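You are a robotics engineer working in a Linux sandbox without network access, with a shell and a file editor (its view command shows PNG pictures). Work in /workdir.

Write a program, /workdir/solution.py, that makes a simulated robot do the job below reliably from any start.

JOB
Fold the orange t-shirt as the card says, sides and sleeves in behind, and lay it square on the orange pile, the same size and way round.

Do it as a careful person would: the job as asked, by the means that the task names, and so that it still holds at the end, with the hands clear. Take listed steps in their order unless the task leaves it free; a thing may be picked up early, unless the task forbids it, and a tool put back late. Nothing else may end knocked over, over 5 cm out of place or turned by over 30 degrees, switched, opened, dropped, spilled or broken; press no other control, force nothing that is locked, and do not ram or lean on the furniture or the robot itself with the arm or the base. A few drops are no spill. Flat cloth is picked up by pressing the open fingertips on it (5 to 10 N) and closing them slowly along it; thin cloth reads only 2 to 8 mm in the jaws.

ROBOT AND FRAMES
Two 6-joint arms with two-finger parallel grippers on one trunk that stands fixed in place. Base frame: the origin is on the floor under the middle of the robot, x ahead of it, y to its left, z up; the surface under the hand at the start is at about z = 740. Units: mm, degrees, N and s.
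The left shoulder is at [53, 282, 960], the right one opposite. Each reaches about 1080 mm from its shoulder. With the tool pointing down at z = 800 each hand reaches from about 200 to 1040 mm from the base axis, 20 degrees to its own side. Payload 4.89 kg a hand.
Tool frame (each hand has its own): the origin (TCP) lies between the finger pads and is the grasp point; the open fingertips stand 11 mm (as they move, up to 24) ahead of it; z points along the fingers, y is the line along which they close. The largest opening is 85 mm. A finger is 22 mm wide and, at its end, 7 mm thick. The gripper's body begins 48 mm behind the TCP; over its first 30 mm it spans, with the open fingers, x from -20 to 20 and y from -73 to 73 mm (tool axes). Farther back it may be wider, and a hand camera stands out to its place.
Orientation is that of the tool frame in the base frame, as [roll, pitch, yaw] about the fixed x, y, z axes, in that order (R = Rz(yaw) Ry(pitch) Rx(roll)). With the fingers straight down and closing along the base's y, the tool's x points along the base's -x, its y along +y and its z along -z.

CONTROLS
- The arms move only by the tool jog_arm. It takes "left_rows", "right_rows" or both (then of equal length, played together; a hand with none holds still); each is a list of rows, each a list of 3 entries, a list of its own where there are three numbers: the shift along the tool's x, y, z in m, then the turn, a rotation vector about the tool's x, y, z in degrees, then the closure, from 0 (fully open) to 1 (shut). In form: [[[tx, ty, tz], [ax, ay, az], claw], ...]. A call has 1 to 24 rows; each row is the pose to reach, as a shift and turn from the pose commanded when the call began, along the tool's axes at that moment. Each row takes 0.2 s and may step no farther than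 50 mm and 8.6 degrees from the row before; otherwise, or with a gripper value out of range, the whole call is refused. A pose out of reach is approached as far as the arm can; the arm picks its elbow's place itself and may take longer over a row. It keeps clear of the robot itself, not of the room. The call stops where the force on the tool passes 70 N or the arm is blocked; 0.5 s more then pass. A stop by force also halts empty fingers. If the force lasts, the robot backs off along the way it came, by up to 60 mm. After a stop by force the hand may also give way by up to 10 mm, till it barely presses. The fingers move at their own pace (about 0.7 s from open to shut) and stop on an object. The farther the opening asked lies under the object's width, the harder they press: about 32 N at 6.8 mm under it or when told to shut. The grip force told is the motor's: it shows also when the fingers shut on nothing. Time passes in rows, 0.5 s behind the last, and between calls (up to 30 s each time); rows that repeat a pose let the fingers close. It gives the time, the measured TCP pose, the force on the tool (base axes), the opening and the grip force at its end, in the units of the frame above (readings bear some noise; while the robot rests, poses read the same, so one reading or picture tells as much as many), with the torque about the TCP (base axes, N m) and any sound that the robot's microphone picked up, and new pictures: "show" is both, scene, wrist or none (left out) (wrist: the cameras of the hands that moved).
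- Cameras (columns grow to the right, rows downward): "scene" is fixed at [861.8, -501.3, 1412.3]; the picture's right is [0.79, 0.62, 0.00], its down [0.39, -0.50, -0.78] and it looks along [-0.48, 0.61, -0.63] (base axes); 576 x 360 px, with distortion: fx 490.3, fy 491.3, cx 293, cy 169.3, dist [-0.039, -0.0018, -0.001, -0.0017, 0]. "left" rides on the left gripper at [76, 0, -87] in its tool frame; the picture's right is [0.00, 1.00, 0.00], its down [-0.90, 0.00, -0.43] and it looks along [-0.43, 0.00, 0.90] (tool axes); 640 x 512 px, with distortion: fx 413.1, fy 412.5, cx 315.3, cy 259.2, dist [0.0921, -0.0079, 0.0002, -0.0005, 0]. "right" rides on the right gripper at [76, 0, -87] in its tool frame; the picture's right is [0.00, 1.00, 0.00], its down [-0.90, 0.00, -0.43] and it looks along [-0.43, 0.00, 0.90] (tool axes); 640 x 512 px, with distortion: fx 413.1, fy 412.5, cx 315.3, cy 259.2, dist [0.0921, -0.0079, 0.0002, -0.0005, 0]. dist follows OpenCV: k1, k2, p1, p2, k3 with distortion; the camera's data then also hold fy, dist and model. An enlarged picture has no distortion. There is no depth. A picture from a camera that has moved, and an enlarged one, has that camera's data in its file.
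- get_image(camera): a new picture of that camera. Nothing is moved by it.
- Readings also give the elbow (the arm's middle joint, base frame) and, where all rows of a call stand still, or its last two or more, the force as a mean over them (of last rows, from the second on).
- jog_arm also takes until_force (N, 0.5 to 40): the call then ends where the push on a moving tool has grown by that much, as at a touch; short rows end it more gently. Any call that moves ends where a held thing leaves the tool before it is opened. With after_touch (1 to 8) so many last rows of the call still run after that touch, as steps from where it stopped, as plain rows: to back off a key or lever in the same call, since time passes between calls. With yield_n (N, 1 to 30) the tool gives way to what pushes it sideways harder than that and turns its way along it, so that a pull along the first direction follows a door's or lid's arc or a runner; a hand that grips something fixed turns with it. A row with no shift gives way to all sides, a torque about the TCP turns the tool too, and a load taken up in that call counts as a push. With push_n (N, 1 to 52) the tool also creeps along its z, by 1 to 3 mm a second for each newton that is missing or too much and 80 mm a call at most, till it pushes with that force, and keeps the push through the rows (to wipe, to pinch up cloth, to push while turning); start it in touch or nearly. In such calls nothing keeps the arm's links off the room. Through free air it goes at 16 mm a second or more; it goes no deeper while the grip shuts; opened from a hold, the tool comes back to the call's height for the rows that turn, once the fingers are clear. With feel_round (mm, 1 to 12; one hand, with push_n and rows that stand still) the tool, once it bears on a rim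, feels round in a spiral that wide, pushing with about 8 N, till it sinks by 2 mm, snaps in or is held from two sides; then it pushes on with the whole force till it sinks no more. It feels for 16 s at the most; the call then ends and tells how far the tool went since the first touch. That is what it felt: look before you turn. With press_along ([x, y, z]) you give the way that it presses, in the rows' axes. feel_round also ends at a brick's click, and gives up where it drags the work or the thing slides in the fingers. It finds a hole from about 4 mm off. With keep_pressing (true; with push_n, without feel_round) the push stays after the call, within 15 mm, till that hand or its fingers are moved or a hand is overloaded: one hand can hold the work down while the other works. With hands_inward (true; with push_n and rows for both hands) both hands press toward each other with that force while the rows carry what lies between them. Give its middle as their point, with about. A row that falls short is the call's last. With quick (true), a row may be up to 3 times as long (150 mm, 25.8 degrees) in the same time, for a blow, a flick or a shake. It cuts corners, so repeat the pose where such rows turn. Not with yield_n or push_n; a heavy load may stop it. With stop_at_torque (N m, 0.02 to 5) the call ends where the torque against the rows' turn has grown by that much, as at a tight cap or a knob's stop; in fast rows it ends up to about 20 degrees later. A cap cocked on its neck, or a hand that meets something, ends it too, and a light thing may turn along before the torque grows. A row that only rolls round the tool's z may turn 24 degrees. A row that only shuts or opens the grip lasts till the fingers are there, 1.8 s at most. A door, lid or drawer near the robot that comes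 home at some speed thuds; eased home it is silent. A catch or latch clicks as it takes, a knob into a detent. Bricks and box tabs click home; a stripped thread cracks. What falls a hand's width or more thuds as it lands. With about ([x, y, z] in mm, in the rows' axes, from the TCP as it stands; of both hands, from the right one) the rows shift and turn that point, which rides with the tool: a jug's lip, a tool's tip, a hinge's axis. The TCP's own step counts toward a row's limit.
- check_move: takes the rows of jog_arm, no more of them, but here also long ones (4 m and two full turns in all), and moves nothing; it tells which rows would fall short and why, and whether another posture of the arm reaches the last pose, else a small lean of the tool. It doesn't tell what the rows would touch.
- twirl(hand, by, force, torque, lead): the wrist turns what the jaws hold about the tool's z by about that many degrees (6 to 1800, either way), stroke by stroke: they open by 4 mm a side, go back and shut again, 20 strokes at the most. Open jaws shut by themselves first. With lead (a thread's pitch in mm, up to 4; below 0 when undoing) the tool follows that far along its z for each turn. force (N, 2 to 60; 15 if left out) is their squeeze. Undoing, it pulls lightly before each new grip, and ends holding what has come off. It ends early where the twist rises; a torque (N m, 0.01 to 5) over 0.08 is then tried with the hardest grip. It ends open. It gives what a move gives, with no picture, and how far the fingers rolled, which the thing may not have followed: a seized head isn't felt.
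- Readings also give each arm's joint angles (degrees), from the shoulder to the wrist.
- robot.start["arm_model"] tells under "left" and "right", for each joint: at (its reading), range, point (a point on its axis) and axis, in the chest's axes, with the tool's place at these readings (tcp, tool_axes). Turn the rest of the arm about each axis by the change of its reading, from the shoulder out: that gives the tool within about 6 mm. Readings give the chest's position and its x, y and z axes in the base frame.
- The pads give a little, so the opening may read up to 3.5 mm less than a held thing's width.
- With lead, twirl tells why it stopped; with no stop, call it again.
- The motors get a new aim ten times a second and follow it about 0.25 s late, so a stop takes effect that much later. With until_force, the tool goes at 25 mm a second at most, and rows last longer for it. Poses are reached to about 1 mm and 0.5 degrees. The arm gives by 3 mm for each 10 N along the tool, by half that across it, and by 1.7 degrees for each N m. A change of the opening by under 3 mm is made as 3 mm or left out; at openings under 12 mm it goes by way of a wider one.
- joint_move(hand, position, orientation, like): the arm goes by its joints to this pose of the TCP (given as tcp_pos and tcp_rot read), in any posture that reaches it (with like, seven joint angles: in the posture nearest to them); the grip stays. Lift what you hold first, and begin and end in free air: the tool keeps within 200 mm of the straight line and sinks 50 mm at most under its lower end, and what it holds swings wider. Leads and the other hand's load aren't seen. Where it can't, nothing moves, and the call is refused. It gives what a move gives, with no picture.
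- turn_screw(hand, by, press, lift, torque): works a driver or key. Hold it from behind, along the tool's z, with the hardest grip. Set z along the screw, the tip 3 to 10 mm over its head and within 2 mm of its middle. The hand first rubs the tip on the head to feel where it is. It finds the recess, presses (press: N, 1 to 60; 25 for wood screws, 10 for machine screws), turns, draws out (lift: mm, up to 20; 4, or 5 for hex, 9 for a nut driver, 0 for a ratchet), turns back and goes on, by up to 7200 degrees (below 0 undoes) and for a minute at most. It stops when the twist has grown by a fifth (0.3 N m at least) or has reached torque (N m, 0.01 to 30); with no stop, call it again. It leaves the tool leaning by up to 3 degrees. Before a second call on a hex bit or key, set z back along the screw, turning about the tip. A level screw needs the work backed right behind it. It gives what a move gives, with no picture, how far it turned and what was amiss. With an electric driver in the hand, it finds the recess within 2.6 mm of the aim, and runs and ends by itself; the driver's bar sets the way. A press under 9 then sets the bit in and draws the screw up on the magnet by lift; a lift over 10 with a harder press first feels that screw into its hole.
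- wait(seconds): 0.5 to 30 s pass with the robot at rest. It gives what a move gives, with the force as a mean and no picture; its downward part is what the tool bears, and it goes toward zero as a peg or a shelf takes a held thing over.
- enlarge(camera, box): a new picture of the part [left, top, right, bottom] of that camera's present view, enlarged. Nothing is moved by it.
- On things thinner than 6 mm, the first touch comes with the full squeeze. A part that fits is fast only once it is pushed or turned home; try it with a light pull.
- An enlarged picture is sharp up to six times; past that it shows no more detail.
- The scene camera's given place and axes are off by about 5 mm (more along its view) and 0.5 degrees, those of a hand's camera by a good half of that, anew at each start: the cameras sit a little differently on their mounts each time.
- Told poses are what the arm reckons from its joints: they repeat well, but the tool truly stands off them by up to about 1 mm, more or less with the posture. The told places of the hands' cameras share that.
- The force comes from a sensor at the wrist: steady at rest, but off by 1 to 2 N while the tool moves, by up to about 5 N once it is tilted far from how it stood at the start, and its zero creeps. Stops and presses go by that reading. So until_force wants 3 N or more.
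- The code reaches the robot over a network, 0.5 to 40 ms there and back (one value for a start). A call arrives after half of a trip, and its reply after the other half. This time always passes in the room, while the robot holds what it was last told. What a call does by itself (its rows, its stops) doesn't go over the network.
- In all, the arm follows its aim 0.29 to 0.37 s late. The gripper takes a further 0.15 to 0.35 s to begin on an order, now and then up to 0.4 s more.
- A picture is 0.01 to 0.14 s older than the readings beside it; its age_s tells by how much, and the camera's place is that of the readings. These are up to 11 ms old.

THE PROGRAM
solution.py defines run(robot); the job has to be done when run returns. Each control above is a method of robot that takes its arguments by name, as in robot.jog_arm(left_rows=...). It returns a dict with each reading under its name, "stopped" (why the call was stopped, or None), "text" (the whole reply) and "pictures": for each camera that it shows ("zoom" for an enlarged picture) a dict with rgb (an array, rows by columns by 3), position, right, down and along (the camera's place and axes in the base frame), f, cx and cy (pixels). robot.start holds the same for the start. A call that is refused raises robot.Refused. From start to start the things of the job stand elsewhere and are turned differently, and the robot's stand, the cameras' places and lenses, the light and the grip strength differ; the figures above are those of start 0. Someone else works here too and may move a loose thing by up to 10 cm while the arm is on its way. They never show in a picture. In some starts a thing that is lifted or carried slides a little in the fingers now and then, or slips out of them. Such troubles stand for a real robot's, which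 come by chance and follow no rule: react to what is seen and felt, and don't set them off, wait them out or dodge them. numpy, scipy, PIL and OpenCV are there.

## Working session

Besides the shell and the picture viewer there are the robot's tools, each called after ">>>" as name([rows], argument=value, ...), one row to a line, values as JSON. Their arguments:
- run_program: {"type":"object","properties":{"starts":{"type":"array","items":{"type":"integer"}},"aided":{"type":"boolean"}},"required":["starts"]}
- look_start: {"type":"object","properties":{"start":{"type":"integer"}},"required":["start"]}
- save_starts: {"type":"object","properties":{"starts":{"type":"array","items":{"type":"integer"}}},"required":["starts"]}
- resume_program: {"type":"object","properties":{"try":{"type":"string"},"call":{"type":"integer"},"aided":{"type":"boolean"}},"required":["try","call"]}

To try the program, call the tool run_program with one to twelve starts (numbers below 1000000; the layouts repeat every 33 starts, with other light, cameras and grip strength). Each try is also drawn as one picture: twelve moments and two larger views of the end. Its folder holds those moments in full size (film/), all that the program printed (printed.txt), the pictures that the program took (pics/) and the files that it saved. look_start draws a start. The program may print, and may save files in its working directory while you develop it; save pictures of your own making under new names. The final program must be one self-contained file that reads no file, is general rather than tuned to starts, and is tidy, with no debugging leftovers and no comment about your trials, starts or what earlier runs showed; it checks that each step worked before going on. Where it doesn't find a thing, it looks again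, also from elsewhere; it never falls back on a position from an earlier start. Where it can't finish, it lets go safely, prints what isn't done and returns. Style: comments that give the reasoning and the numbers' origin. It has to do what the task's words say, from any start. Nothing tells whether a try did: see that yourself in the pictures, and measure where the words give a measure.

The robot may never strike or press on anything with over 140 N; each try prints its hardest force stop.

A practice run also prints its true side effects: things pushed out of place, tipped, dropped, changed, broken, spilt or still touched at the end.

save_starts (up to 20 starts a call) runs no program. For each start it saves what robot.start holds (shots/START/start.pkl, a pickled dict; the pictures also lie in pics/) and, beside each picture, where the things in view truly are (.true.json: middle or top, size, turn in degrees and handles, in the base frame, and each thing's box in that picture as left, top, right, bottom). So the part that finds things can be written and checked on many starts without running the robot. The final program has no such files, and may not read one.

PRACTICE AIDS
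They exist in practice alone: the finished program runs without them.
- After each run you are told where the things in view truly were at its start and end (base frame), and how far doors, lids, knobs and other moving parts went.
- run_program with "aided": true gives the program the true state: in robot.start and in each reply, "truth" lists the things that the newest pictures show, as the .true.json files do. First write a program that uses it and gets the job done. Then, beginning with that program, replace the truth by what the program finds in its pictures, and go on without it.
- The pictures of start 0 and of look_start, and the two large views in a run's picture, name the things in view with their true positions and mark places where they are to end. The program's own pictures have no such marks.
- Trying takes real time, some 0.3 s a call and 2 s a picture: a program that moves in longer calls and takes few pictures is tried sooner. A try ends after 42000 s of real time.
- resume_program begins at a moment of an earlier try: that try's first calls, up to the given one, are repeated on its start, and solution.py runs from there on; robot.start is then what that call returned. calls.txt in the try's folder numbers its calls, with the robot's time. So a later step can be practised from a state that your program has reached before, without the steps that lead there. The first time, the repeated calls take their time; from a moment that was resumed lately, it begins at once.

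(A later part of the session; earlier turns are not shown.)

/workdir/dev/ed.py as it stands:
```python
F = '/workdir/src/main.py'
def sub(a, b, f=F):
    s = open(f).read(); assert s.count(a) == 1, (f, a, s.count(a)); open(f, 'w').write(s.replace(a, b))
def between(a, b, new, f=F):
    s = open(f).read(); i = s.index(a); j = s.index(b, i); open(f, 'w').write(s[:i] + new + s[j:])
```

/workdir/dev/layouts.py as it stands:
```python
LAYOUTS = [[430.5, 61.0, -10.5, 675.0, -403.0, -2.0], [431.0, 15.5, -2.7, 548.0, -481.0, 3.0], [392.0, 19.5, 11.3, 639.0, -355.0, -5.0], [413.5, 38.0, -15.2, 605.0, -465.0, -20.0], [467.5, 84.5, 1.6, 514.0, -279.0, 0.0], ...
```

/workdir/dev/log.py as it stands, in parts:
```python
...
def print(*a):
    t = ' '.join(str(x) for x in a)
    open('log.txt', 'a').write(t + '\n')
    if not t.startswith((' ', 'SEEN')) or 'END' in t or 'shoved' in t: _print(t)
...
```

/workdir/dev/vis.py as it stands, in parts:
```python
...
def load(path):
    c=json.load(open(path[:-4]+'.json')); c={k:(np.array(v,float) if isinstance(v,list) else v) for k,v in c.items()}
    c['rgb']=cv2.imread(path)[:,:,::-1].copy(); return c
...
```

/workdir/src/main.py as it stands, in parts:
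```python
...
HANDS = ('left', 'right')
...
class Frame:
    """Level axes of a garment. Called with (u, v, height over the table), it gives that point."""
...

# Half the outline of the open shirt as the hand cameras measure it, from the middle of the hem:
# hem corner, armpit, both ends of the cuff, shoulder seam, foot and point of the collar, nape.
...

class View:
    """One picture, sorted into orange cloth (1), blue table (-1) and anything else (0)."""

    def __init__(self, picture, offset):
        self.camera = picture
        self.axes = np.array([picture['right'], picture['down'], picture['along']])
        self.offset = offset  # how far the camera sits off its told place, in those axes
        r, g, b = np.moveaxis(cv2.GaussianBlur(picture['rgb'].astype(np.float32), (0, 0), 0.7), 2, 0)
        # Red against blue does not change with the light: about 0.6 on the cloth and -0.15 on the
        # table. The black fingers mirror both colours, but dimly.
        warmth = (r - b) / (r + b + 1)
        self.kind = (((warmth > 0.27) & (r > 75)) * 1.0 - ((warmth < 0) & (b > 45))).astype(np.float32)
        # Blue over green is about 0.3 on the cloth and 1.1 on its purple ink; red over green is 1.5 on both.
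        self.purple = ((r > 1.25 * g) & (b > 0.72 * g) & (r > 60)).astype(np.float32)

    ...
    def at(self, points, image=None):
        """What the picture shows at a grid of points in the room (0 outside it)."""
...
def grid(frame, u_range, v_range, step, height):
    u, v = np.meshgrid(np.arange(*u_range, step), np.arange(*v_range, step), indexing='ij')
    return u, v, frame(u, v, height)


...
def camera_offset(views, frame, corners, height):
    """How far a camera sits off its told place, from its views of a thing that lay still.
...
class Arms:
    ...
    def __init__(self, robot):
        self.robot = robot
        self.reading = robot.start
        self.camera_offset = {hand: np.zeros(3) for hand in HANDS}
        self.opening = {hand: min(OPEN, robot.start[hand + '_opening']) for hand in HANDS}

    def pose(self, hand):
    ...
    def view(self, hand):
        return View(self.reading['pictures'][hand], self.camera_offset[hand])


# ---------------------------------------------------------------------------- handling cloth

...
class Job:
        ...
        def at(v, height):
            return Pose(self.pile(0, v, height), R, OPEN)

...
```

```bash
cd /workdir && cat dev/purple.py; cat dev/layouts.py | head -8; cat dev/offline.py | head -60; cat > dev/cast.py <<'E'
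import sys,glob,os; sys.path.insert(0,'/workdir/dev'); sys.path.insert(0,'/workdir/src')
from vis import *
from layouts import LAYOUTS
import main as M
c=load('runs/082_start19825/pics/014_right.png')
im=cv2.GaussianBlur(c['rgb'].astype('f4'),(0,0),0.7)
for name,(x,y) in dict(cloth=(370,250),ink1=(212,205),ink2=(345,157),ink3=(310,170),table=(500,200),logo=(275,238)).items():
    p=im[y-1:y+2,x-1:x+2].mean((0,1)); print(name,p.round(),'r/g %.2f b/g %.2f warmth %.2f'%(p[0]/p[1],p[2]/p[1],(p[0]-p[2])/(p[0]+p[2])))
v=M.View(c,np.zeros(3)); print(v.purple.sum())
E
python3 dev/cast.py
```

```text
import sys; sys.path.insert(0,'dev')
from vis import *
from layouts import LAYOUTS
exec(open('src/main.py').read())
def stats(f,k):
    c=load(f); L=LAYOUTS[k]; v=View(c,np.zeros(3)); F=Frame(L[3:5],L[5])
    im=cv2.GaussianBlur(c['rgb'].astype('f4'),(0,0),0.7)
    _,_,P=grid(F,(-85,-55),(-68,68),1.0,60); w=v.at(P,im).reshape(-1,3); w=w[w.sum(1)>0]
    _,_,P=grid(F,(15,30),(-68,68),1.0,60); o=v.at(P,im).reshape(-1,3); o=o[o.sum(1)>0]
    if len(w)<3000: return
    q=w[:,2]/w[:,1]; t=w[np.argsort(-q)[:len(q)//8]].mean(0)
    print(f[-40:], 'orange',np.round(np.median(o,0)), 'b/g %.2f'%np.median(o[:,2]/o[:,1]),'ink',np.round(t),'b/g %.2f r/g %.2f'%(t[2]/t[1],t[0]/t[1]), find_print(v,60)[1])
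stats('runs/038_start16/pics/048_left.png',16); stats('runs/038_start17/pics/050_left.png',17)
for k in range(33):
    for f in sorted(glob.glob(f'shots/{k}/pics/*right.png')): stats(f,k)
LAYOUTS = [[430.5, 61.0, -10.5, 675.0, -403.0, -2.0], [431.0, 15.5, -2.7, 548.0, -481.0, 3.0], [392.0, 19.5, 11.3, 639.0, -355.0, -5.0], [413.5, 38.0, -15.2, 605.0, -465.0, -20.0], [467.5, 84.5, 1.6, 514.0, -279.0, 0.0], [289.0, -52.5, -2.2, 521.0, -560.0, -25.0], [390.0, -38.5, 3.4, 703.0, -498.0, 27.0], [400.0, 43.5, -19.0, 613.0, -468.0, 24.0], [382.5, -22.0, 18.1, 611.0, -407.0, -28.0], [491.0, -74.5, -1.6, 595.0, -422.0, 9.0], [339.0, 110.5, -16.4, 494.0, -372.0, -10.0], [398.5, 93.0, 7.1, 624.0, -365.0, -13.0], [412.0, -5.5, 9.7, 581.0, -365.0, 0.0], [321.5, 64.5, 2.2, 646.0, -420.0, 2.0], [433.0, 98.0, -16.5, 509.0, -365.0, -7.0], [356.0, 8.5, 8.5, 557.0, -437.0, 5.0], [415.5, -23.5, -5.7, 659.0, -474.0, 11.0], [376.5, -41.5, -1.5, 531.0, -477.0, 20.0], [498.5, 82.5, 2.3, 599.0, -353.0, -5.0], [424.0, -111.5, 12.7, 547.0, -443.0, -23.0], [418.0, -68.5, 1.8, 606.0, -448.0, 16.0], [334.0, 84.0, 11.5, 523.0, -271.0, 17.0], [415.5, -46.5, -0.9, 653.0, -503.0, 26.0], [437.0, 127.0, -18.4, 530.0, -362.0, 4.0], [405.5, 76.5, 12.7, 584.0, -357.0, -8.0], [521.0, 83.0, 7.6, 711.0, -395.0, 19.0], [391.0, -35.0, -3.4, 558.0, -450.0, -5.0], [452.5, -73.5, 0.2, 600.0, -395.0, 10.0], [427.5, 40.5, 5.7, 676.0, -395.0, 0.0], [378.5, 135.5, 10.8, 521.0, -348.0, 24.0], [381.0, 74.0, -3.8, 519.0, -397.0, -21.0], [324.5, 146.0, -7.4, 604.0, -409.0, 27.0], [486.0, -104.5, 3.4, 805.0, -470.0, 19.0]]
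import pickle,sys,types
src=open('/workdir/solution.py').read(); exec(src)
class R:
    Refused=RuntimeError
    start=pickle.load(open('/workdir/shots/0/start.pkl','rb'))
    def check_move(s,**k): return {'text':''}
run(R())
cloth [203. 171.  80.] r/g 1.19 b/g 0.47 warmth 0.43
ink1 [143. 114. 148.] r/g 1.25 b/g 1.30 warmth -0.02
ink2 [160. 131. 148.] r/g 1.22 b/g 1.13 warmth 0.04
ink3 [147. 119. 142.] r/g 1.23 b/g 1.19 warmth 0.02
table [114. 163. 208.] r/g 0.70 b/g 1.28 warmth -0.29
logo [ 71. 147. 174.] r/g 0.49 b/g 1.19 warmth -0.42
132.0
```

>>> save_starts(starts=[33000,33001,33002,33003,33004,33005,33006,33007,33008,33009,33010,33011,33012,33013,33014,33015,33016,33017,33018,33019])

```text
shots/33000: start.pkl, pics/000_scene.true.json, pics/000_right.true.json, pics/000_left.true.json
shots/33001: start.pkl, pics/000_scene.true.json, pics/000_right.true.json, pics/000_left.true.json
shots/33002: start.pkl, pics/000_scene.true.json, pics/000_right.true.json, pics/000_left.true.json
shots/33003: start.pkl, pics/000_scene.true.json, pics/000_right.true.json, pics/000_left.true.json
shots/33004: start.pkl, pics/000_scene.true.json, pics/000_right.true.json, pics/000_left.true.json
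shots/33005: start.pkl, pics/000_scene.true.json, pics/000_right.true.json, pics/000_left.true.json
shots/33006: start.pkl, pics/000_scene.true.json, pics/000_right.true.json, pics/000_left.true.json
shots/33007: start.pkl, pics/000_scene.true.json, pics/000_right.true.json, pics/000_left.true.json
shots/33008: start.pkl, pics/000_scene.true.json, pics/000_right.true.json, pics/000_left.true.json
shots/33009: start.pkl, pics/000_scene.true.json, pics/000_right.true.json, pics/000_left.true.json
shots/33010: start.pkl, pics/000_scene.true.json, pics/000_right.true.json, pics/000_left.true.json
shots/33011: start.pkl, pics/000_scene.true.json, pics/000_right.true.json, pics/000_left.true.json
shots/33012: start.pkl, pics/000_scene.true.json, pics/000_right.true.json, pics/000_left.true.json
shots/33013: start.pkl, pics/000_scene.true.json, pics/000_right.true.json, pics/000_left.true.json
shots/33014: start.pkl, pics/000_scene.true.json, pics/000_right.true.json, pics/000_left.true.json
shots/33015: start.pkl, pics/000_scene.true.json, pics/000_right.true.json, pics/000_left.true.json
shots/33016: start.pkl, pics/000_scene.true.json, pics/000_right.true.json, pics/000_left.true.json
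shots/33017: start.pkl, pics/000_scene.true.json, pics/000_right.true.json, pics/000_left.true.json
shots/33018: start.pkl, pics/000_scene.true.json, pics/000_right.true.json, pics/000_left.true.json
shots/33019: start.pkl, pics/000_scene.true.json, pics/000_right.true.json, pics/000_left.true.json
```

>>> save_starts(starts=[33020,33021,33022,33023,33024,33025,33026,33027,33028,33029,33030,33031,33032,33033,33034,33035,33036,33037,33038,33039])

```text
shots/33020: start.pkl, pics/000_scene.true.json, pics/000_right.true.json, pics/000_left.true.json
shots/33021: start.pkl, pics/000_scene.true.json, pics/000_right.true.json, pics/000_left.true.json
shots/33022: start.pkl, pics/000_scene.true.json, pics/000_right.true.json, pics/000_left.true.json
shots/33023: start.pkl, pics/000_scene.true.json, pics/000_right.true.json, pics/000_left.true.json
shots/33024: start.pkl, pics/000_scene.true.json, pics/000_right.true.json, pics/000_left.true.json
shots/33025: start.pkl, pics/000_scene.true.json, pics/000_right.true.json, pics/000_left.true.json
shots/33026: start.pkl, pics/000_scene.true.json, pics/000_right.true.json, pics/000_left.true.json
shots/33027: start.pkl, pics/000_scene.true.json, pics/000_right.true.json, pics/000_left.true.json
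shots/33028: start.pkl, pics/000_scene.true.json, pics/000_right.true.json, pics/000_left.true.json
shots/33029: start.pkl, pics/000_scene.true.json, pics/000_right.true.json, pics/000_left.true.json
shots/33030: start.pkl, pics/000_scene.true.json, pics/000_right.true.json, pics/000_left.true.json
shots/33031: start.pkl, pics/000_scene.true.json, pics/000_right.true.json, pics/000_left.true.json
shots/33032: start.pkl, pics/000_scene.true.json, pics/000_right.true.json, pics/000_left.true.json
shots/33033: start.pkl, pics/000_scene.true.json, pics/000_right.true.json, pics/000_left.true.json
shots/33034: start.pkl, pics/000_scene.true.json, pics/000_right.true.json, pics/000_left.true.json
shots/33035: start.pkl, pics/000_scene.true.json, pics/000_right.true.json, pics/000_left.true.json
shots/33036: start.pkl, pics/000_scene.true.json, pics/000_right.true.json, pics/000_left.true.json
shots/33037: start.pkl, pics/000_scene.true.json, pics/000_right.true.json, pics/000_left.true.json
shots/33038: start.pkl, pics/000_scene.true.json, pics/000_right.true.json, pics/000_left.true.json
shots/33039: start.pkl, pics/000_scene.true.json, pics/000_right.true.json, pics/000_left.true.json
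```

>>> save_starts(starts=[33040,33041,33042,33043,33044,33045,33046,33047,33048,33049,33050,33051,33052,33053,33054,33055,33056,33057,33058,33059])

```text
shots/33040: start.pkl, pics/000_scene.true.json, pics/000_right.true.json, pics/000_left.true.json
shots/33041: start.pkl, pics/000_scene.true.json, pics/000_right.true.json, pics/000_left.true.json
shots/33042: start.pkl, pics/000_scene.true.json, pics/000_right.true.json, pics/000_left.true.json
shots/33043: start.pkl, pics/000_scene.true.json, pics/000_right.true.json, pics/000_left.true.json
shots/33044: start.pkl, pics/000_scene.true.json, pics/000_right.true.json, pics/000_left.true.json
shots/33045: start.pkl, pics/000_scene.true.json, pics/000_right.true.json, pics/000_left.true.json
shots/33046: start.pkl, pics/000_scene.true.json, pics/000_right.true.json, pics/000_left.true.json
shots/33047: start.pkl, pics/000_scene.true.json, pics/000_right.true.json, pics/000_left.true.json
shots/33048: start.pkl, pics/000_scene.true.json, pics/000_right.true.json, pics/000_left.true.json
shots/33049: start.pkl, pics/000_scene.true.json, pics/000_right.true.json, pics/000_left.true.json
shots/33050: start.pkl, pics/000_scene.true.json, pics/000_right.true.json, pics/000_left.true.json
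shots/33051: start.pkl, pics/000_scene.true.json, pics/000_right.true.json, pics/000_left.true.json
shots/33052: start.pkl, pics/000_scene.true.json, pics/000_right.true.json, pics/000_left.true.json
shots/33053: start.pkl, pics/000_scene.true.json, pics/000_right.true.json, pics/000_left.true.json
shots/33054: start.pkl, pics/000_scene.true.json, pics/000_right.true.json, pics/000_left.true.json
shots/33055: start.pkl, pics/000_scene.true.json, pics/000_right.true.json, pics/000_left.true.json
shots/33056: start.pkl, pics/000_scene.true.json, pics/000_right.true.json, pics/000_left.true.json
shots/33057: start.pkl, pics/000_scene.true.json, pics/000_right.true.json, pics/000_left.true.json
shots/33058: start.pkl, pics/000_scene.true.json, pics/000_right.true.json, pics/000_left.true.json
shots/33059: start.pkl, pics/000_scene.true.json, pics/000_right.true.json, pics/000_left.true.json
```

>>> save_starts(starts=[33060,33061,33062,33063,33064,33065,33066,33067,33068,33069,33070,33071,33072,33073,33074,33075,33076,33077,33078,33079])

```text
shots/33060: start.pkl, pics/000_scene.true.json, pics/000_right.true.json, pics/000_left.true.json
shots/33061: start.pkl, pics/000_scene.true.json, pics/000_right.true.json, pics/000_left.true.json
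shots/33062: start.pkl, pics/000_scene.true.json, pics/000_right.true.json, pics/000_left.true.json
shots/33063: start.pkl, pics/000_scene.true.json, pics/000_right.true.json, pics/000_left.true.json
shots/33064: start.pkl, pics/000_scene.true.json, pics/000_right.true.json, pics/000_left.true.json
shots/33065: start.pkl, pics/000_scene.true.json, pics/000_right.true.json, pics/000_left.true.json
shots/33066: start.pkl, pics/000_scene.true.json, pics/000_right.true.json, pics/000_left.true.json
shots/33067: start.pkl, pics/000_scene.true.json, pics/000_right.true.json, pics/000_left.true.json
shots/33068: start.pkl, pics/000_scene.true.json, pics/000_right.true.json, pics/000_left.true.json
shots/33069: start.pkl, pics/000_scene.true.json, pics/000_right.true.json, pics/000_left.true.json
shots/33070: start.pkl, pics/000_scene.true.json, pics/000_right.true.json, pics/000_left.true.json
shots/33071: start.pkl, pics/000_scene.true.json, pics/000_right.true.json, pics/000_left.true.json
shots/33072: start.pkl, pics/000_scene.true.json, pics/000_right.true.json, pics/000_left.true.json
shots/33073: start.pkl, pics/000_scene.true.json, pics/000_right.true.json, pics/000_left.true.json
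shots/33074: start.pkl, pics/000_scene.true.json, pics/000_right.true.json, pics/000_left.true.json
shots/33075: start.pkl, pics/000_scene.true.json, pics/000_right.true.json, pics/000_left.true.json
shots/33076: start.pkl, pics/000_scene.true.json, pics/000_right.true.json, pics/000_left.true.json
shots/33077: start.pkl, pics/000_scene.true.json, pics/000_right.true.json, pics/000_left.true.json
shots/33078: start.pkl, pics/000_scene.true.json, pics/000_right.true.json, pics/000_left.true.json
shots/33079: start.pkl, pics/000_scene.true.json, pics/000_right.true.json, pics/000_left.true.json
```

>>> save_starts(starts=[33080,33081,33082,33083,33084,33085,33086,33087,33088,33089,33090,33091,33092,33093,33094,33095,33096,33097,33098,33099])

```text
shots/33080: start.pkl, pics/000_scene.true.json, pics/000_right.true.json, pics/000_left.true.json
shots/33081: start.pkl, pics/000_scene.true.json, pics/000_right.true.json, pics/000_left.true.json
shots/33082: start.pkl, pics/000_scene.true.json, pics/000_right.true.json, pics/000_left.true.json
shots/33083: start.pkl, pics/000_scene.true.json, pics/000_right.true.json, pics/000_left.true.json
shots/33084: start.pkl, pics/000_scene.true.json, pics/000_right.true.json, pics/000_left.true.json
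shots/33085: start.pkl, pics/000_scene.true.json, pics/000_right.true.json, pics/000_left.true.json
shots/33086: start.pkl, pics/000_scene.true.json, pics/000_right.true.json, pics/000_left.true.json
shots/33087: start.pkl, pics/000_scene.true.json, pics/000_right.true.json, pics/000_left.true.json
shots/33088: start.pkl, pics/000_scene.true.json, pics/000_right.true.json, pics/000_left.true.json
shots/33089: start.pkl, pics/000_scene.true.json, pics/000_right.true.json, pics/000_left.true.json
shots/33090: start.pkl, pics/000_scene.true.json, pics/000_right.true.json, pics/000_left.true.json
shots/33091: start.pkl, pics/000_scene.true.json, pics/000_right.true.json, pics/000_left.true.json
shots/33092: start.pkl, pics/000_scene.true.json, pics/000_right.true.json, pics/000_left.true.json
shots/33093: start.pkl, pics/000_scene.true.json, pics/000_right.true.json, pics/000_left.true.json
shots/33094: start.pkl, pics/000_scene.true.json, pics/000_right.true.json, pics/000_left.true.json
shots/33095: start.pkl, pics/000_scene.true.json, pics/000_right.true.json, pics/000_left.true.json
shots/33096: start.pkl, pics/000_scene.true.json, pics/000_right.true.json, pics/000_left.true.json
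shots/33097: start.pkl, pics/000_scene.true.json, pics/000_right.true.json, pics/000_left.true.json
shots/33098: start.pkl, pics/000_scene.true.json, pics/000_right.true.json, pics/000_left.true.json
shots/33099: start.pkl, pics/000_scene.true.json, pics/000_right.true.json, pics/000_left.true.json
```

```bash
cd /workdir && cat > dev/cast.py <<'E'
import sys,glob,os,pickle; sys.path.insert(0,'/workdir/dev')
from vis import *
from layouts import LAYOUTS
exec(open('src/main.py').read())
seen={}
for d in sorted(glob.glob('shots/*'))+sorted(glob.glob('runs/*_start*')):
    try: n=int(d.split('start')[-1].split('/')[-1])
    except: continue
    if n not in seen and os.path.exists(d+'/pics/000_left.png') and (d.startswith('shots') or load(d+'/pics/000_left.png')['position'][2]>1080): seen[n]=d
rows=[]
for n,d in seen.items():
  for h in HANDS:
    c=load(f'{d}/pics/000_{h}.png'); L=LAYOUTS[n%33]; v=View(c,np.zeros(3)); F=Frame(L[3:5],L[5]); S=Frame(L[:2],L[2])
    im=cv2.GaussianBlur(c['rgb'].astype('f4'),(0,0),0.7); im[310:,:200]=0; im[310:,430:]=0
    def samp(fr,a,b,z):
        w=v.at(grid(fr,a,b,2.0,z)[2],im).reshape(-1,3); return w[w.sum(1)>0]
    o=np.r_[samp(S,(20,380),(-140,140),3),samp(F,(15,40),(-68,68),60)]
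    t=np.r_[samp(S,(60,220),(185,240),0),samp(S,(60,220),(-200,-185),0)]
    t=t[(t[:,0]-t[:,2])/(t[:,0]+t[:,2]+1)<0.2]
    w=samp(F,(-85,-55),(-68,68),60)
    nan=np.full(3,np.nan)
    ink=w[np.argsort(-w[:,2]/w[:,1])[:len(w)//8]].mean(0) if len(w)>800 else nan
    rows.append((n,h,np.median(o,0) if len(o)>100 else nan,np.median(t,0) if len(t)>100 else nan,ink))
pickle.dump(rows,open('dev/cast.pkl','wb'))
O,T,I=(np.array([r[k] for r in rows]) for k in (2,3,4))
W=lambda a:(a[:,0]-a[:,2])/(a[:,0]+a[:,2]+1)
print(len(rows))
def show(name,x):
    ok=np.isfinite(x); i=np.where(ok)[0][np.argsort(x[ok])]
    print('%-14s n=%d'%(name,ok.sum()),np.round(np.nanpercentile(x,[0,1,5,25,50,75,95,99,100]),2),[rows[k][:2] for k in i[:3]],[rows[k][:2] for k in i[-3:]])
for nm,A in (('cloth',O),('table',T),('ink',I)):
    show(nm+' warmth',W(A)); show(nm+' r/g',A[:,0]/A[:,1]); show(nm+' b/g',A[:,2]/A[:,1]); show(nm+' r',A[:,0]); show(nm+' b',A[:,2])
show('ink/cloth r/g',I[:,0]/I[:,1]/(O[:,0]/O[:,1]))
show('warm gap',W(O)-W(T))
E
python3 dev/cast.py
```

```text
332
cloth warmth   n=332 [0.35 0.39 0.43 0.48 0.51 0.54 0.59 0.63 0.67] [(33007, 'right'), (19825, 'right'), (33061, 'left')] [(33013, 'right'), (33089, 'left'), (19817, 'right')]
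cloth r/g      n=332 [1.05 1.21 1.27 1.33 1.36 1.39 1.45 1.48 1.72] [(16527, 'left'), (19825, 'right'), (33007, 'right')] [(28, 'right'), (33012, 'left'), (33089, 'left')]
cloth b/g      n=332 [0.29 0.34 0.36 0.42 0.44 0.47 0.51 0.55 0.58] [(19817, 'right'), (33013, 'right'), (16524, 'left')] [(19825, 'right'), (33007, 'right'), (16511, 'right')]
cloth r        n=332 [143.99 167.97 179.91 199.57 213.83 228.85 251.97 254.27 254.49] [(16510, 'right'), (33080, 'left'), (33092, 'left')] [(33038, 'right'), (33075, 'right'), (33036, 'right')]
cloth b        n=332 [ 37.88  42.95  49.97  61.61  68.63  78.81  95.2  108.48 111.99] [(19817, 'right'), (33013, 'right'), (16524, 'right')] [(16527, 'left'), (19825, 'right'), (33036, 'right')]
table warmth   n=308 [-0.3  -0.29 -0.26 -0.2  -0.18 -0.16 -0.12 -0.1   0.02] [(19825, 'right'), (33019, 'right'), (33053, 'right')] [(33095, 'left'), (33027, 'right'), (33089, 'left')]
table r/g      n=308 [0.69 0.71 0.74 0.78 0.81 0.83 0.87 0.89 1.03] [(33040, 'left'), (19825, 'right'), (33053, 'right')] [(33095, 'left'), (29, 'right'), (33089, 'left')]
table b/g      n=308 [0.99 1.07 1.1  1.13 1.16 1.19 1.25 1.29 1.32] [(33089, 'left'), (33027, 'right'), (16, 'left')] [(33068, 'right'), (33046, 'right'), (33019, 'right')]
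table r        n=308 [ 61.87  73.66  83.93  98.12 108.03 119.72 140.77 151.18 179.91] [(33040, 'left'), (33080, 'left'), (190, 'right')] [(32, 'right'), (33023, 'right'), (16527, 'left')]
table b        n=308 [102.28 112.32 126.65 143.75 157.67 170.71 196.98 220.06 254.35] [(33080, 'left'), (33084, 'left'), (33040, 'left')] [(33036, 'right'), (33061, 'left'), (16527, 'left')]
ink warmth     n=49 [0.   0.01 0.07 0.12 0.14 0.17 0.22 0.24 0.26] [(19825, 'right'), (33007, 'right'), (16526, 'right')] [(165, 'right'), (2, 'right'), (33084, 'right')]
ink r/g        n=49 [1.27 1.27 1.38 1.45 1.49 1.55 1.7  1.83 1.88] [(19825, 'right'), (33007, 'right'), (16526, 'right')] [(33049, 'right'), (7, 'right'), (33084, 'right')]
ink b/g        n=49 [1.03 1.03 1.05 1.08 1.12 1.15 1.23 1.25 1.26] [(33072, 'right'), (33078, 'right'), (2, 'right')] [(25, 'right'), (16526, 'right'), (19825, 'right')]
ink r          n=49 [ 89.79  90.63  97.15 115.84 134.02 147.05 177.44 189.47 194.38] [(181, 'right'), (33039, 'right'), (33040, 'right')] [(33042, 'right'), (33063, 'right'), (33023, 'right')]
ink b          n=49 [ 58.55  59.95  65.    83.29 102.95 115.65 132.24 136.36 138.28] [(33084, 'right'), (181, 'right'), (33039, 'right')] [(19825, 'right'), (33042, 'right'), (33023, 'right')]
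ink/cloth r/g  n=49 [1.06 1.06 1.06 1.08 1.1  1.14 1.22 1.27 1.31] [(33060, 'right'), (3, 'right'), (33074, 'right')] [(33049, 'right'), (7, 'right'), (33084, 'right')]
warm gap       n=308 [0.56 0.58 0.6  0.66 0.69 0.72 0.76 0.78 0.81] [(32, 'right'), (16527, 'left'), (33023, 'right')] [(33080, 'left'), (33040, 'left'), (16524, 'right')]
```

```bash
cd /workdir && cat > dev/cast2.py <<'E'
import sys,glob,os,pickle; sys.path.insert(0,'/workdir/dev')
from vis import *
def med(f):
    im=cv2.GaussianBlur(load(f)['rgb'].astype('f4'),(0,0),0.7)[::4,::4].reshape(-1,3); r,g,b=im.T; w=(r-b)/(r+b+1)
    o=im[(w>0.27)&(r>75)]; t=im[(w<0)&(b>70)]
    f=lambda a:('%4.0f%% %s w %.2f r/g %.2f'%(100*len(a)/len(im),np.median(a,0).round(),np.median((a[:,0]-a[:,2])/(a[:,0]+a[:,2])),np.median(a[:,0]/a[:,1]))) if len(a) else '-'
    return f(o)+' | '+f(t)
for d,h in (('082_start19825','right'),('082_start19816','right'),('074_start16527','left')):
    for f in sorted(glob.glob(f'runs/{d}/pics/*_{h}.png')): print(d,f[-13:],med(f))
T=[cv2.resize(cv2.imread(f),(480,384)) for f in ['shots/33089/pics/000_left.png','shots/33007/pics/000_right.png',glob.glob('runs/*start16527/pics/000_left.png')[0],'shots/33080/pics/000_left.png','shots/33036/pics/000_right.png','shots/33013/pics/000_right.png']]
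cv2.imwrite('dev/v.png',np.vstack([np.hstack(T[:3]),np.hstack(T[3:])]))
E
python3 dev/cast2.py
```

```text
082_start19825 000_right.png   29% [199. 168.  82.] w 0.42 r/g 1.19 |   58% [ 98. 147. 192.] w -0.32 r/g 0.67
082_start19825 001_right.png   13% [201. 169.  83.] w 0.41 r/g 1.18 |   76% [103. 148. 186.] w -0.30 r/g 0.69
082_start19825 002_right.png   29% [201. 171.  90.] w 0.38 r/g 1.18 |   60% [ 98. 146. 191.] w -0.32 r/g 0.67
082_start19825 003_right.png   26% [193. 164.  86.] w 0.39 r/g 1.18 |   61% [ 97. 143. 185.] w -0.31 r/g 0.68
082_start19825 005_right.png   29% [236. 201. 108.] w 0.37 r/g 1.17 |   59% [118. 172. 223.] w -0.31 r/g 0.69
082_start19825 006_right.png   13% [190. 160.  78.] w 0.41 r/g 1.18 |   76% [ 97. 140. 176.] w -0.30 r/g 0.69
082_start19825 007_right.png    7% [208. 176.  91.] w 0.39 r/g 1.18 |   77% [107. 149. 181.] w -0.09 r/g 0.87
082_start19825 009_right.png   14% [191. 160.  75.] w 0.44 r/g 1.19 |   74% [ 88. 132. 173.] w -0.33 r/g 0.66
082_start19825 010_right.png   22% [202. 171.  87.] w 0.39 r/g 1.18 |   66% [ 97. 143. 187.] w -0.32 r/g 0.67
082_start19825 011_right.png   14% [194. 163.  77.] w 0.44 r/g 1.19 |   74% [ 89. 134. 176.] w -0.33 r/g 0.66
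082_start19825 013_right.png   19% [196. 167.  90.] w 0.37 r/g 1.17 |   68% [ 98. 142. 174.] w -0.30 r/g 0.70
082_start19825 014_right.png   15% [197. 165.  78.] w 0.44 r/g 1.19 |   73% [ 94. 141. 185.] w -0.32 r/g 0.67
082_start19816 000_right.png   31% [219. 153.  63.] w 0.55 r/g 1.42 |   48% [ 95. 115. 129.] w -0.15 r/g 0.82
082_start19816 001_right.png   26% [199. 140.  57.] w 0.55 r/g 1.42 |   59% [ 97. 117. 132.] w -0.15 r/g 0.83
082_start19816 002_right.png   30% [229. 161.  67.] w 0.55 r/g 1.42 |   52% [115. 137. 153.] w -0.14 r/g 0.84
082_start19816 003_right.png   27% [226. 160.  67.] w 0.54 r/g 1.42 |   52% [116. 139. 156.] w -0.15 r/g 0.83
082_start19816 005_right.png   30% [213. 151.  68.] w 0.52 r/g 1.41 |   56% [111. 131. 147.] w -0.14 r/g 0.84
082_start19816 006_right.png   22% [200. 139.  51.] w 0.60 r/g 1.44 |   65% [ 94. 114. 127.] w -0.15 r/g 0.83
082_start19816 007_right.png   20% [157. 109.  37.] w 0.62 r/g 1.44 |   61% [ 83. 101. 115.] w -0.16 r/g 0.82
082_start19816 014_right.png   31% [211. 149.  68.] w 0.51 r/g 1.41 |   55% [108. 128. 144.] w -0.14 r/g 0.84
082_start19816 015_right.png   19% [171. 119.  41.] w 0.61 r/g 1.43 |   62% [ 89. 108. 123.] w -0.16 r/g 0.82
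082_start19816 022_right.png   25% [210. 147.  59.] w 0.56 r/g 1.42 |   61% [116. 137. 153.] w -0.14 r/g 0.85
082_start19816 023_right.png   34% [204. 143.  58.] w 0.56 r/g 1.43 |   40% [ 87. 105. 117.] w -0.16 r/g 0.82
082_start19816 030_right.png   14% [208. 146.  60.] w 0.55 r/g 1.42 |   72% [113. 134. 150.] w -0.14 r/g 0.84
082_start19816 031_right.png   21% [172. 119.  44.] w 0.58 r/g 1.44 |   56% [ 91. 108. 121.] w -0.15 r/g 0.83
082_start19816 038_right.png    8% [234. 165.  71.] w 0.53 r/g 1.42 |   75% [122. 144. 161.] w -0.14 r/g 0.85
082_start19816 050_right.png    7% [203. 142.  57.] w 0.56 r/g 1.43 |   78% [115. 136. 151.] w -0.14 r/g 0.84
082_start19816 051_right.png   15% [202. 140.  48.] w 0.62 r/g 1.44 |   71% [ 98. 118. 132.] w -0.15 r/g 0.83
082_start19816 052_right.png   24% [215. 152.  67.] w 0.52 r/g 1.41 |   56% [ 97. 115. 127.] w -0.14 r/g 0.84
082_start19816 058_right.png   20% [184. 133.  49.] w 0.61 r/g 1.45 |   52% [106. 127. 141.] w -0.14 r/g 0.84
082_start19816 064_right.png   17% [200. 140.  54.] w 0.58 r/g 1.43 |   70% [ 97. 117. 131.] w -0.15 r/g 0.83
082_start19816 085_right.png   17% [193. 135.  52.] w 0.58 r/g 1.43 |   69% [ 94. 113. 126.] w -0.15 r/g 0.83
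074_start16527 /000_left.png   26% [254. 240. 110.] w 0.39 r/g 1.05 |   62% [151. 200. 236.] w -0.22 r/g 0.76
074_start16527 /001_left.png   24% [254. 209.  90.] w 0.47 r/g 1.21 |   50% [141. 184. 217.] w -0.21 r/g 0.76
074_start16527 /002_left.png   33% [254. 208.  91.] w 0.47 r/g 1.21 |   47% [138. 180. 212.] w -0.22 r/g 0.76
074_start16527 /003_left.png   30% [254. 225.  98.] w 0.44 r/g 1.13 |   44% [148. 196. 230.] w -0.22 r/g 0.75
074_start16527 /005_left.png   36% [254. 220.  97.] w 0.44 r/g 1.15 |   48% [138. 184. 216.] w -0.22 r/g 0.75
074_start16527 /006_left.png   23% [254. 248. 115.] w 0.37 r/g 1.02 |   61% [157. 207. 244.] w -0.21 r/g 0.76
074_start16527 /007_left.png   27% [254. 216.  92.] w 0.47 r/g 1.17 |   55% [120. 163. 192.] w -0.23 r/g 0.74
074_start16527 /014_left.png   30% [254. 229.  99.] w 0.44 r/g 1.11 |   54% [142. 188. 221.] w -0.22 r/g 0.75
074_start16527 /015_left.png   25% [229. 173.  63.] w 0.56 r/g 1.32 |   39% [107. 147. 175.] w -0.24 r/g 0.72
074_start16527 /022_left.png   20% [254. 237. 103.] w 0.42 r/g 1.07 |   63% [154. 204. 240.] w -0.21 r/g 0.76
074_start16527 /023_left.png   24% [252. 201.  87.] w 0.47 r/g 1.24 |   41% [122. 162. 191.] w -0.22 r/g 0.75
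074_start16527 /030_left.png   14% [254. 224.  99.] w 0.43 r/g 1.13 |   70% [144. 190. 222.] w -0.21 r/g 0.76
074_start16527 /033_left.png   42% [252. 199.  85.] w 0.49 r/g 1.26 |   42% [108. 144. 169.] w -0.21 r/g 0.76
074_start16527 /042_left.png   12% [253. 216.  92.] w 0.46 r/g 1.17 |   72% [150. 198. 234.] w -0.22 r/g 0.76
074_start16527 /043_left.png    9% [253. 224.  99.] w 0.43 r/g 1.12 |   75% [152. 201. 237.] w -0.21 r/g 0.76
074_start16527 /044_left.png   21% [253. 228. 108.] w 0.40 r/g 1.11 |   60% [121. 163. 192.] w -0.23 r/g 0.74
074_start16527 /050_left.png   16% [247. 195.  87.] w 0.47 r/g 1.26 |   47% [114. 155. 183.] w -0.24 r/g 0.73
074_start16527 /057_left.png    0% [96. 89. 52.] w 0.30 r/g 1.09 |   84% [146. 193. 228.] w -0.22 r/g 0.76
074_start16527 /079_left.png    0% [94. 86. 50.] w 0.30 r/g 1.08 |   84% [142. 187. 221.] w -0.22 r/g 0.76
```

View /workdir/dev/v.png

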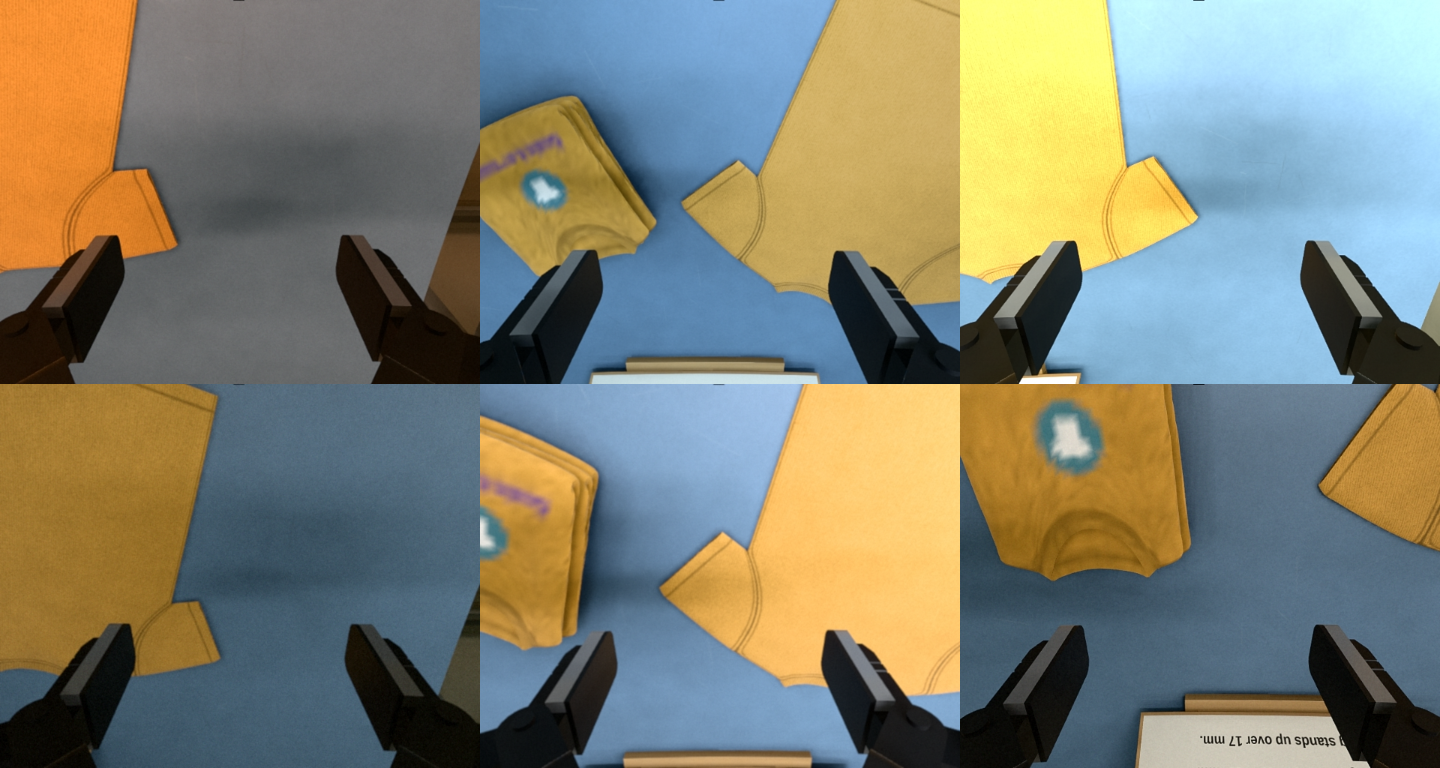

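```bash
cd /workdir && cp src/main.py dev/main_082.bak && PYTHONPATH=dev python3 - <<'E'
from ed import *
sub('''class View:
    """One picture, sorted into orange cloth (1), blue table (-1) and anything else (0)."""

    def __init__(self, picture, offset):
''','''def white_balance(picture):
    """Factors for red, green and blue that even out a camera's cast and brightness.

    In a picture from above the table, that is most of what is neither orange nor black.
    """
    r, _, b = colours = picture['rgb'].reshape(-1, 3).T.astype(np.float32)
    return TABLE_COLOUR / np.median(colours[:, (r < 1.5 * b) & (b > 45)], axis=1)


class View:
    """One picture, sorted into orange cloth (1), blue table (-1) and anything else (0)."""

    def __init__(self, picture, offset, balance):
''')
sub('''np.moveaxis(cv2.GaussianBlur(picture['rgb'].astype(np.float32), (0, 0), 0.7), 2, 0)
        # Red against blue does not change with the light: about 0.6 on the cloth and -0.15 on the
        # table. The black fingers mirror both colours, but dimly.''','''np.moveaxis(cv2.GaussianBlur(picture['rgb'] * balance, (0, 0), 0.7), 2, 0)
        # Red against blue does not change with the shade: about 0.5 on the cloth and -0.2 on the
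        # table. The black fingers mirror both colours, but dimly.''')
sub('''        # Blue over green is about 0.3 on the cloth and 1.1 on its purple ink; red over green is 1.5 on both.
''','''        # Blue over green is about 0.4 on the cloth and 1.1 on its purple ink. Red over green is 1.5 on
        # the ink, and under 1.2 in the equally blue blur between cloth and table.
''')
sub('''# Half the outline of the open shirt as''','''TABLE_COLOUR = np.float32([105, 131, 153])  # red, green and blue, as an average camera shows it
# Half the outline of the open shirt as''')
sub('''        self.camera_offset = {hand: np.zeros(3) for hand in HANDS}
''','''        self.camera_offset = {hand: np.zeros(3) for hand in HANDS}
        self.balance = {hand: white_balance(robot.start['pictures'][hand]) for hand in HANDS}
''')
sub("self.camera_offset[hand])\n\n\n# ---","self.camera_offset[hand], self.balance[hand])\n\n\n# ---")
E
cat > dev/cast3.py <<'E'
import sys,glob,os,pickle; sys.path.insert(0,'/workdir/dev')
from vis import *
from layouts import LAYOUTS
exec(open('src/main.py').read())
seen={}
for d in sorted(glob.glob('shots/*'))+sorted(glob.glob('runs/*_start*')):
    n=int(d.split('start')[-1].split('/')[-1])
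    if n not in seen and os.path.exists(d+'/pics/000_left.png') and (d.startswith('shots') or load(d+'/pics/000_left.png')['position'][2]>1080): seen[n]=d
rows=[]
for n,d in seen.items():
  for h in HANDS:
    c=load(f'{d}/pics/000_{h}.png'); L=LAYOUTS[n%33]; g=white_balance(c); v=View(c,np.zeros(3),g); F=Frame(L[3:5],L[5]); S=Frame(L[:2],L[2])
    im=cv2.GaussianBlur(c['rgb']*g,(0,0),0.7); im[310:,:200]=0; im[310:,430:]=0
    def samp(fr,a,b,z,im=im):
        w=v.at(grid(fr,a,b,2.0,z)[2],im).reshape(-1,3); return w[np.abs(w).sum(1)>0]
    o=np.r_[samp(S,(20,380),(-140,140),3),samp(F,(15,40),(-68,68),60)]
    t=np.r_[samp(S,(60,220),(185,240),0),samp(S,(60,220),(-200,-185),0)]
    t=t[(t[:,0]-t[:,2])/(t[:,0]+t[:,2]+1)<0.2]
    w=samp(F,(-85,-55),(-68,68),60)
    nan=np.full(3,np.nan)
    ink=w[np.argsort(-w[:,2]/w[:,1])[:len(w)//8]].mean(0) if len(w)>800 else nan
    raw=c['rgb']*g; tm=cv2.erode((v.kind<0).astype('u1'),np.ones((15,15),'u1'))>0
    noise=np.median(np.abs(raw-cv2.GaussianBlur(raw,(0,0),2.5))[tm])
    # blur: share of undecided pixels along the cloth's edge
    cm=(v.kind[:300]>0).astype('u1'); k=np.ones((3,3),'u1'); dt=cv2.distanceTransform((v.kind[:300]>=0).astype('u1'),cv2.DIST_L2,5); e=(cm-cv2.erode(cm,k))>0; dd=dt[e]; dd=dd[dd<10]
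    rows.append((n,h,np.median(o,0) if len(o)>100 else nan,np.median(t,0) if len(t)>100 else nan,ink,g,noise,dd.mean() if len(dd)>50 else np.nan,(v.kind<0).mean()))
O,T,I,G,N,B,SH=(np.array([r[k] for r in rows]) for k in (2,3,4,5,6,7,8))
W=lambda a:(a[:,0]-a[:,2])/(a[:,0]+a[:,2]+1)
print(len(rows))
def show(name,x):
    ok=np.isfinite(x); i=np.where(ok)[0][np.argsort(x[ok])]; f=lambda ks:' '.join('%d%s'%(rows[k][0],rows[k][1][0]) for k in ks)
    print('%-14s n=%d'%(name,ok.sum()),np.round(np.nanpercentile(x,[0,1,5,50,95,99,100]),2),f(i[:4]),'...',f(i[-4:]))
for nm,A in (('cloth',O),('table',T),('ink',I)):
    show(nm+' warmth',W(A)); show(nm+' r/g',A[:,0]/A[:,1]); show(nm+' b/g',A[:,2]/A[:,1]); show(nm+' r',A[:,0]); show(nm+' b',A[:,2])
show('gain r/g',G[:,0]/G[:,1]); show('gain b/g',G[:,2]/G[:,1]); show('gain g',G[:,1]); show('noise',N); show('blur',B); show('table share',SH)
E
python3 dev/cast3.py
```

```text
332
cloth warmth   n=332 [0.41 0.42 0.44 0.53 0.58 0.62 0.66] 32r 16511r 33038r 33036r ... 16524l 16524r 33013r 19817r
cloth r/g      n=332 [1.11 1.28 1.34 1.4  1.46 1.49 1.52] 16527l 33003l 33075r 32r ... 16510r 33053l 33019r 33053r
cloth b/g      n=332 [0.3  0.34 0.38 0.43 0.51 0.54 0.56] 19817r 33013r 16524l 16524r ... 32r 33038l 33038r 16511r
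cloth r        n=332 [176.53 197.73 206.11 235.85 272.24 283.86 296.63] 16527l 33095l 33011l 33068l ... 33019r 16510r 33087r 33053r
cloth b        n=332 [46.23 55.12 61.45 74.55 86.7  92.16 96.22] 33013r 33092l 16524l 33090l ... 16511r 33038r 33036r 33020r
table warmth   n=308 [-0.22 -0.2  -0.19 -0.16 -0.14 -0.13 -0.13] 33032r 33040l 7l 33098l ... 16510r 19817r 33080r 33083r
table r/g      n=308 [0.76 0.78 0.79 0.83 0.86 0.87 0.87] 33040l 33066l 7l 33058l ... 33080r 33083r 19817r 33092r
table b/g      n=308 [1.09 1.13 1.14 1.15 1.17 1.18 1.23] 16527l 33083r 33080r 19817r ... 33098l 33025l 14l 33032r
table r        n=308 [ 81.2   85.6   94.09 121.97 143.44 150.46 160.09] 33040l 7l 33066l 33034l ... 10r 14r 33092r 19817r
table b        n=308 [125.46 128.23 137.89 170.26 193.31 201.19 207.88] 33040l 7l 33066l 33034l ... 16r 33000r 33092r 19817r
ink warmth     n=49 [0.12 0.12 0.13 0.16 0.21 0.24 0.25] 33042r 33023r 33074r 33044r ... 0r 33039r 33049r 33084r
ink r/g        n=49 [1.43 1.43 1.43 1.53 1.73 1.8  1.85] 33023r 33063r 32r 33042r ... 0r 7r 33049r 33084r
ink b/g        n=49 [1.05 1.06 1.08 1.11 1.13 1.14 1.15] 33072r 33006r 165r 181r ... 25r 16526r 33033r 7r
ink r          n=49 [118.94 119.87 121.99 151.16 177.18 180.19 181.97] 33084r 181r 20r 7r ... 23r 8056r 33000r 16526r
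ink b          n=49 [ 71.1   75.11  81.06 108.85 132.18 135.35 137.39] 33084r 33039r 7r 181r ... 23r 33042r 33000r 33023r
gain r/g       n=332 [0.82 0.93 0.96 1.02 1.11 1.18 1.21] 33089l 33095l 33047l 29r ... 19825r 33087r 33019r 33053r
gain b/g       n=332 [0.88 0.9  0.92 0.99 1.06 1.08 1.16] 33019r 33046r 19825r 33007r ... 33012l 16l 33027r 33089l
gain g         n=332 [0.66 0.78 0.86 1.08 1.31 1.42 1.82] 16527l 33061l 33011l 33095l ... 33053r 33083r 19r 16510r
noise          n=332 [0.51 0.59 0.64 1.01 1.85 2.2  2.34] 16527l 33061l 17l 33042l ... 33080l 33083r 22r 33012r
blur           n=332 [2.01 2.09 2.16 2.57 3.03 3.28 3.68] 6l 33030l 165r 33031l ... 181l 4l 33023l 14l
table share    n=332 [0.34 0.35 0.38 0.53 0.66 0.7  0.76] 33060r 33086r 7049r 12r ... 13l 33027l 10l 33093l
```

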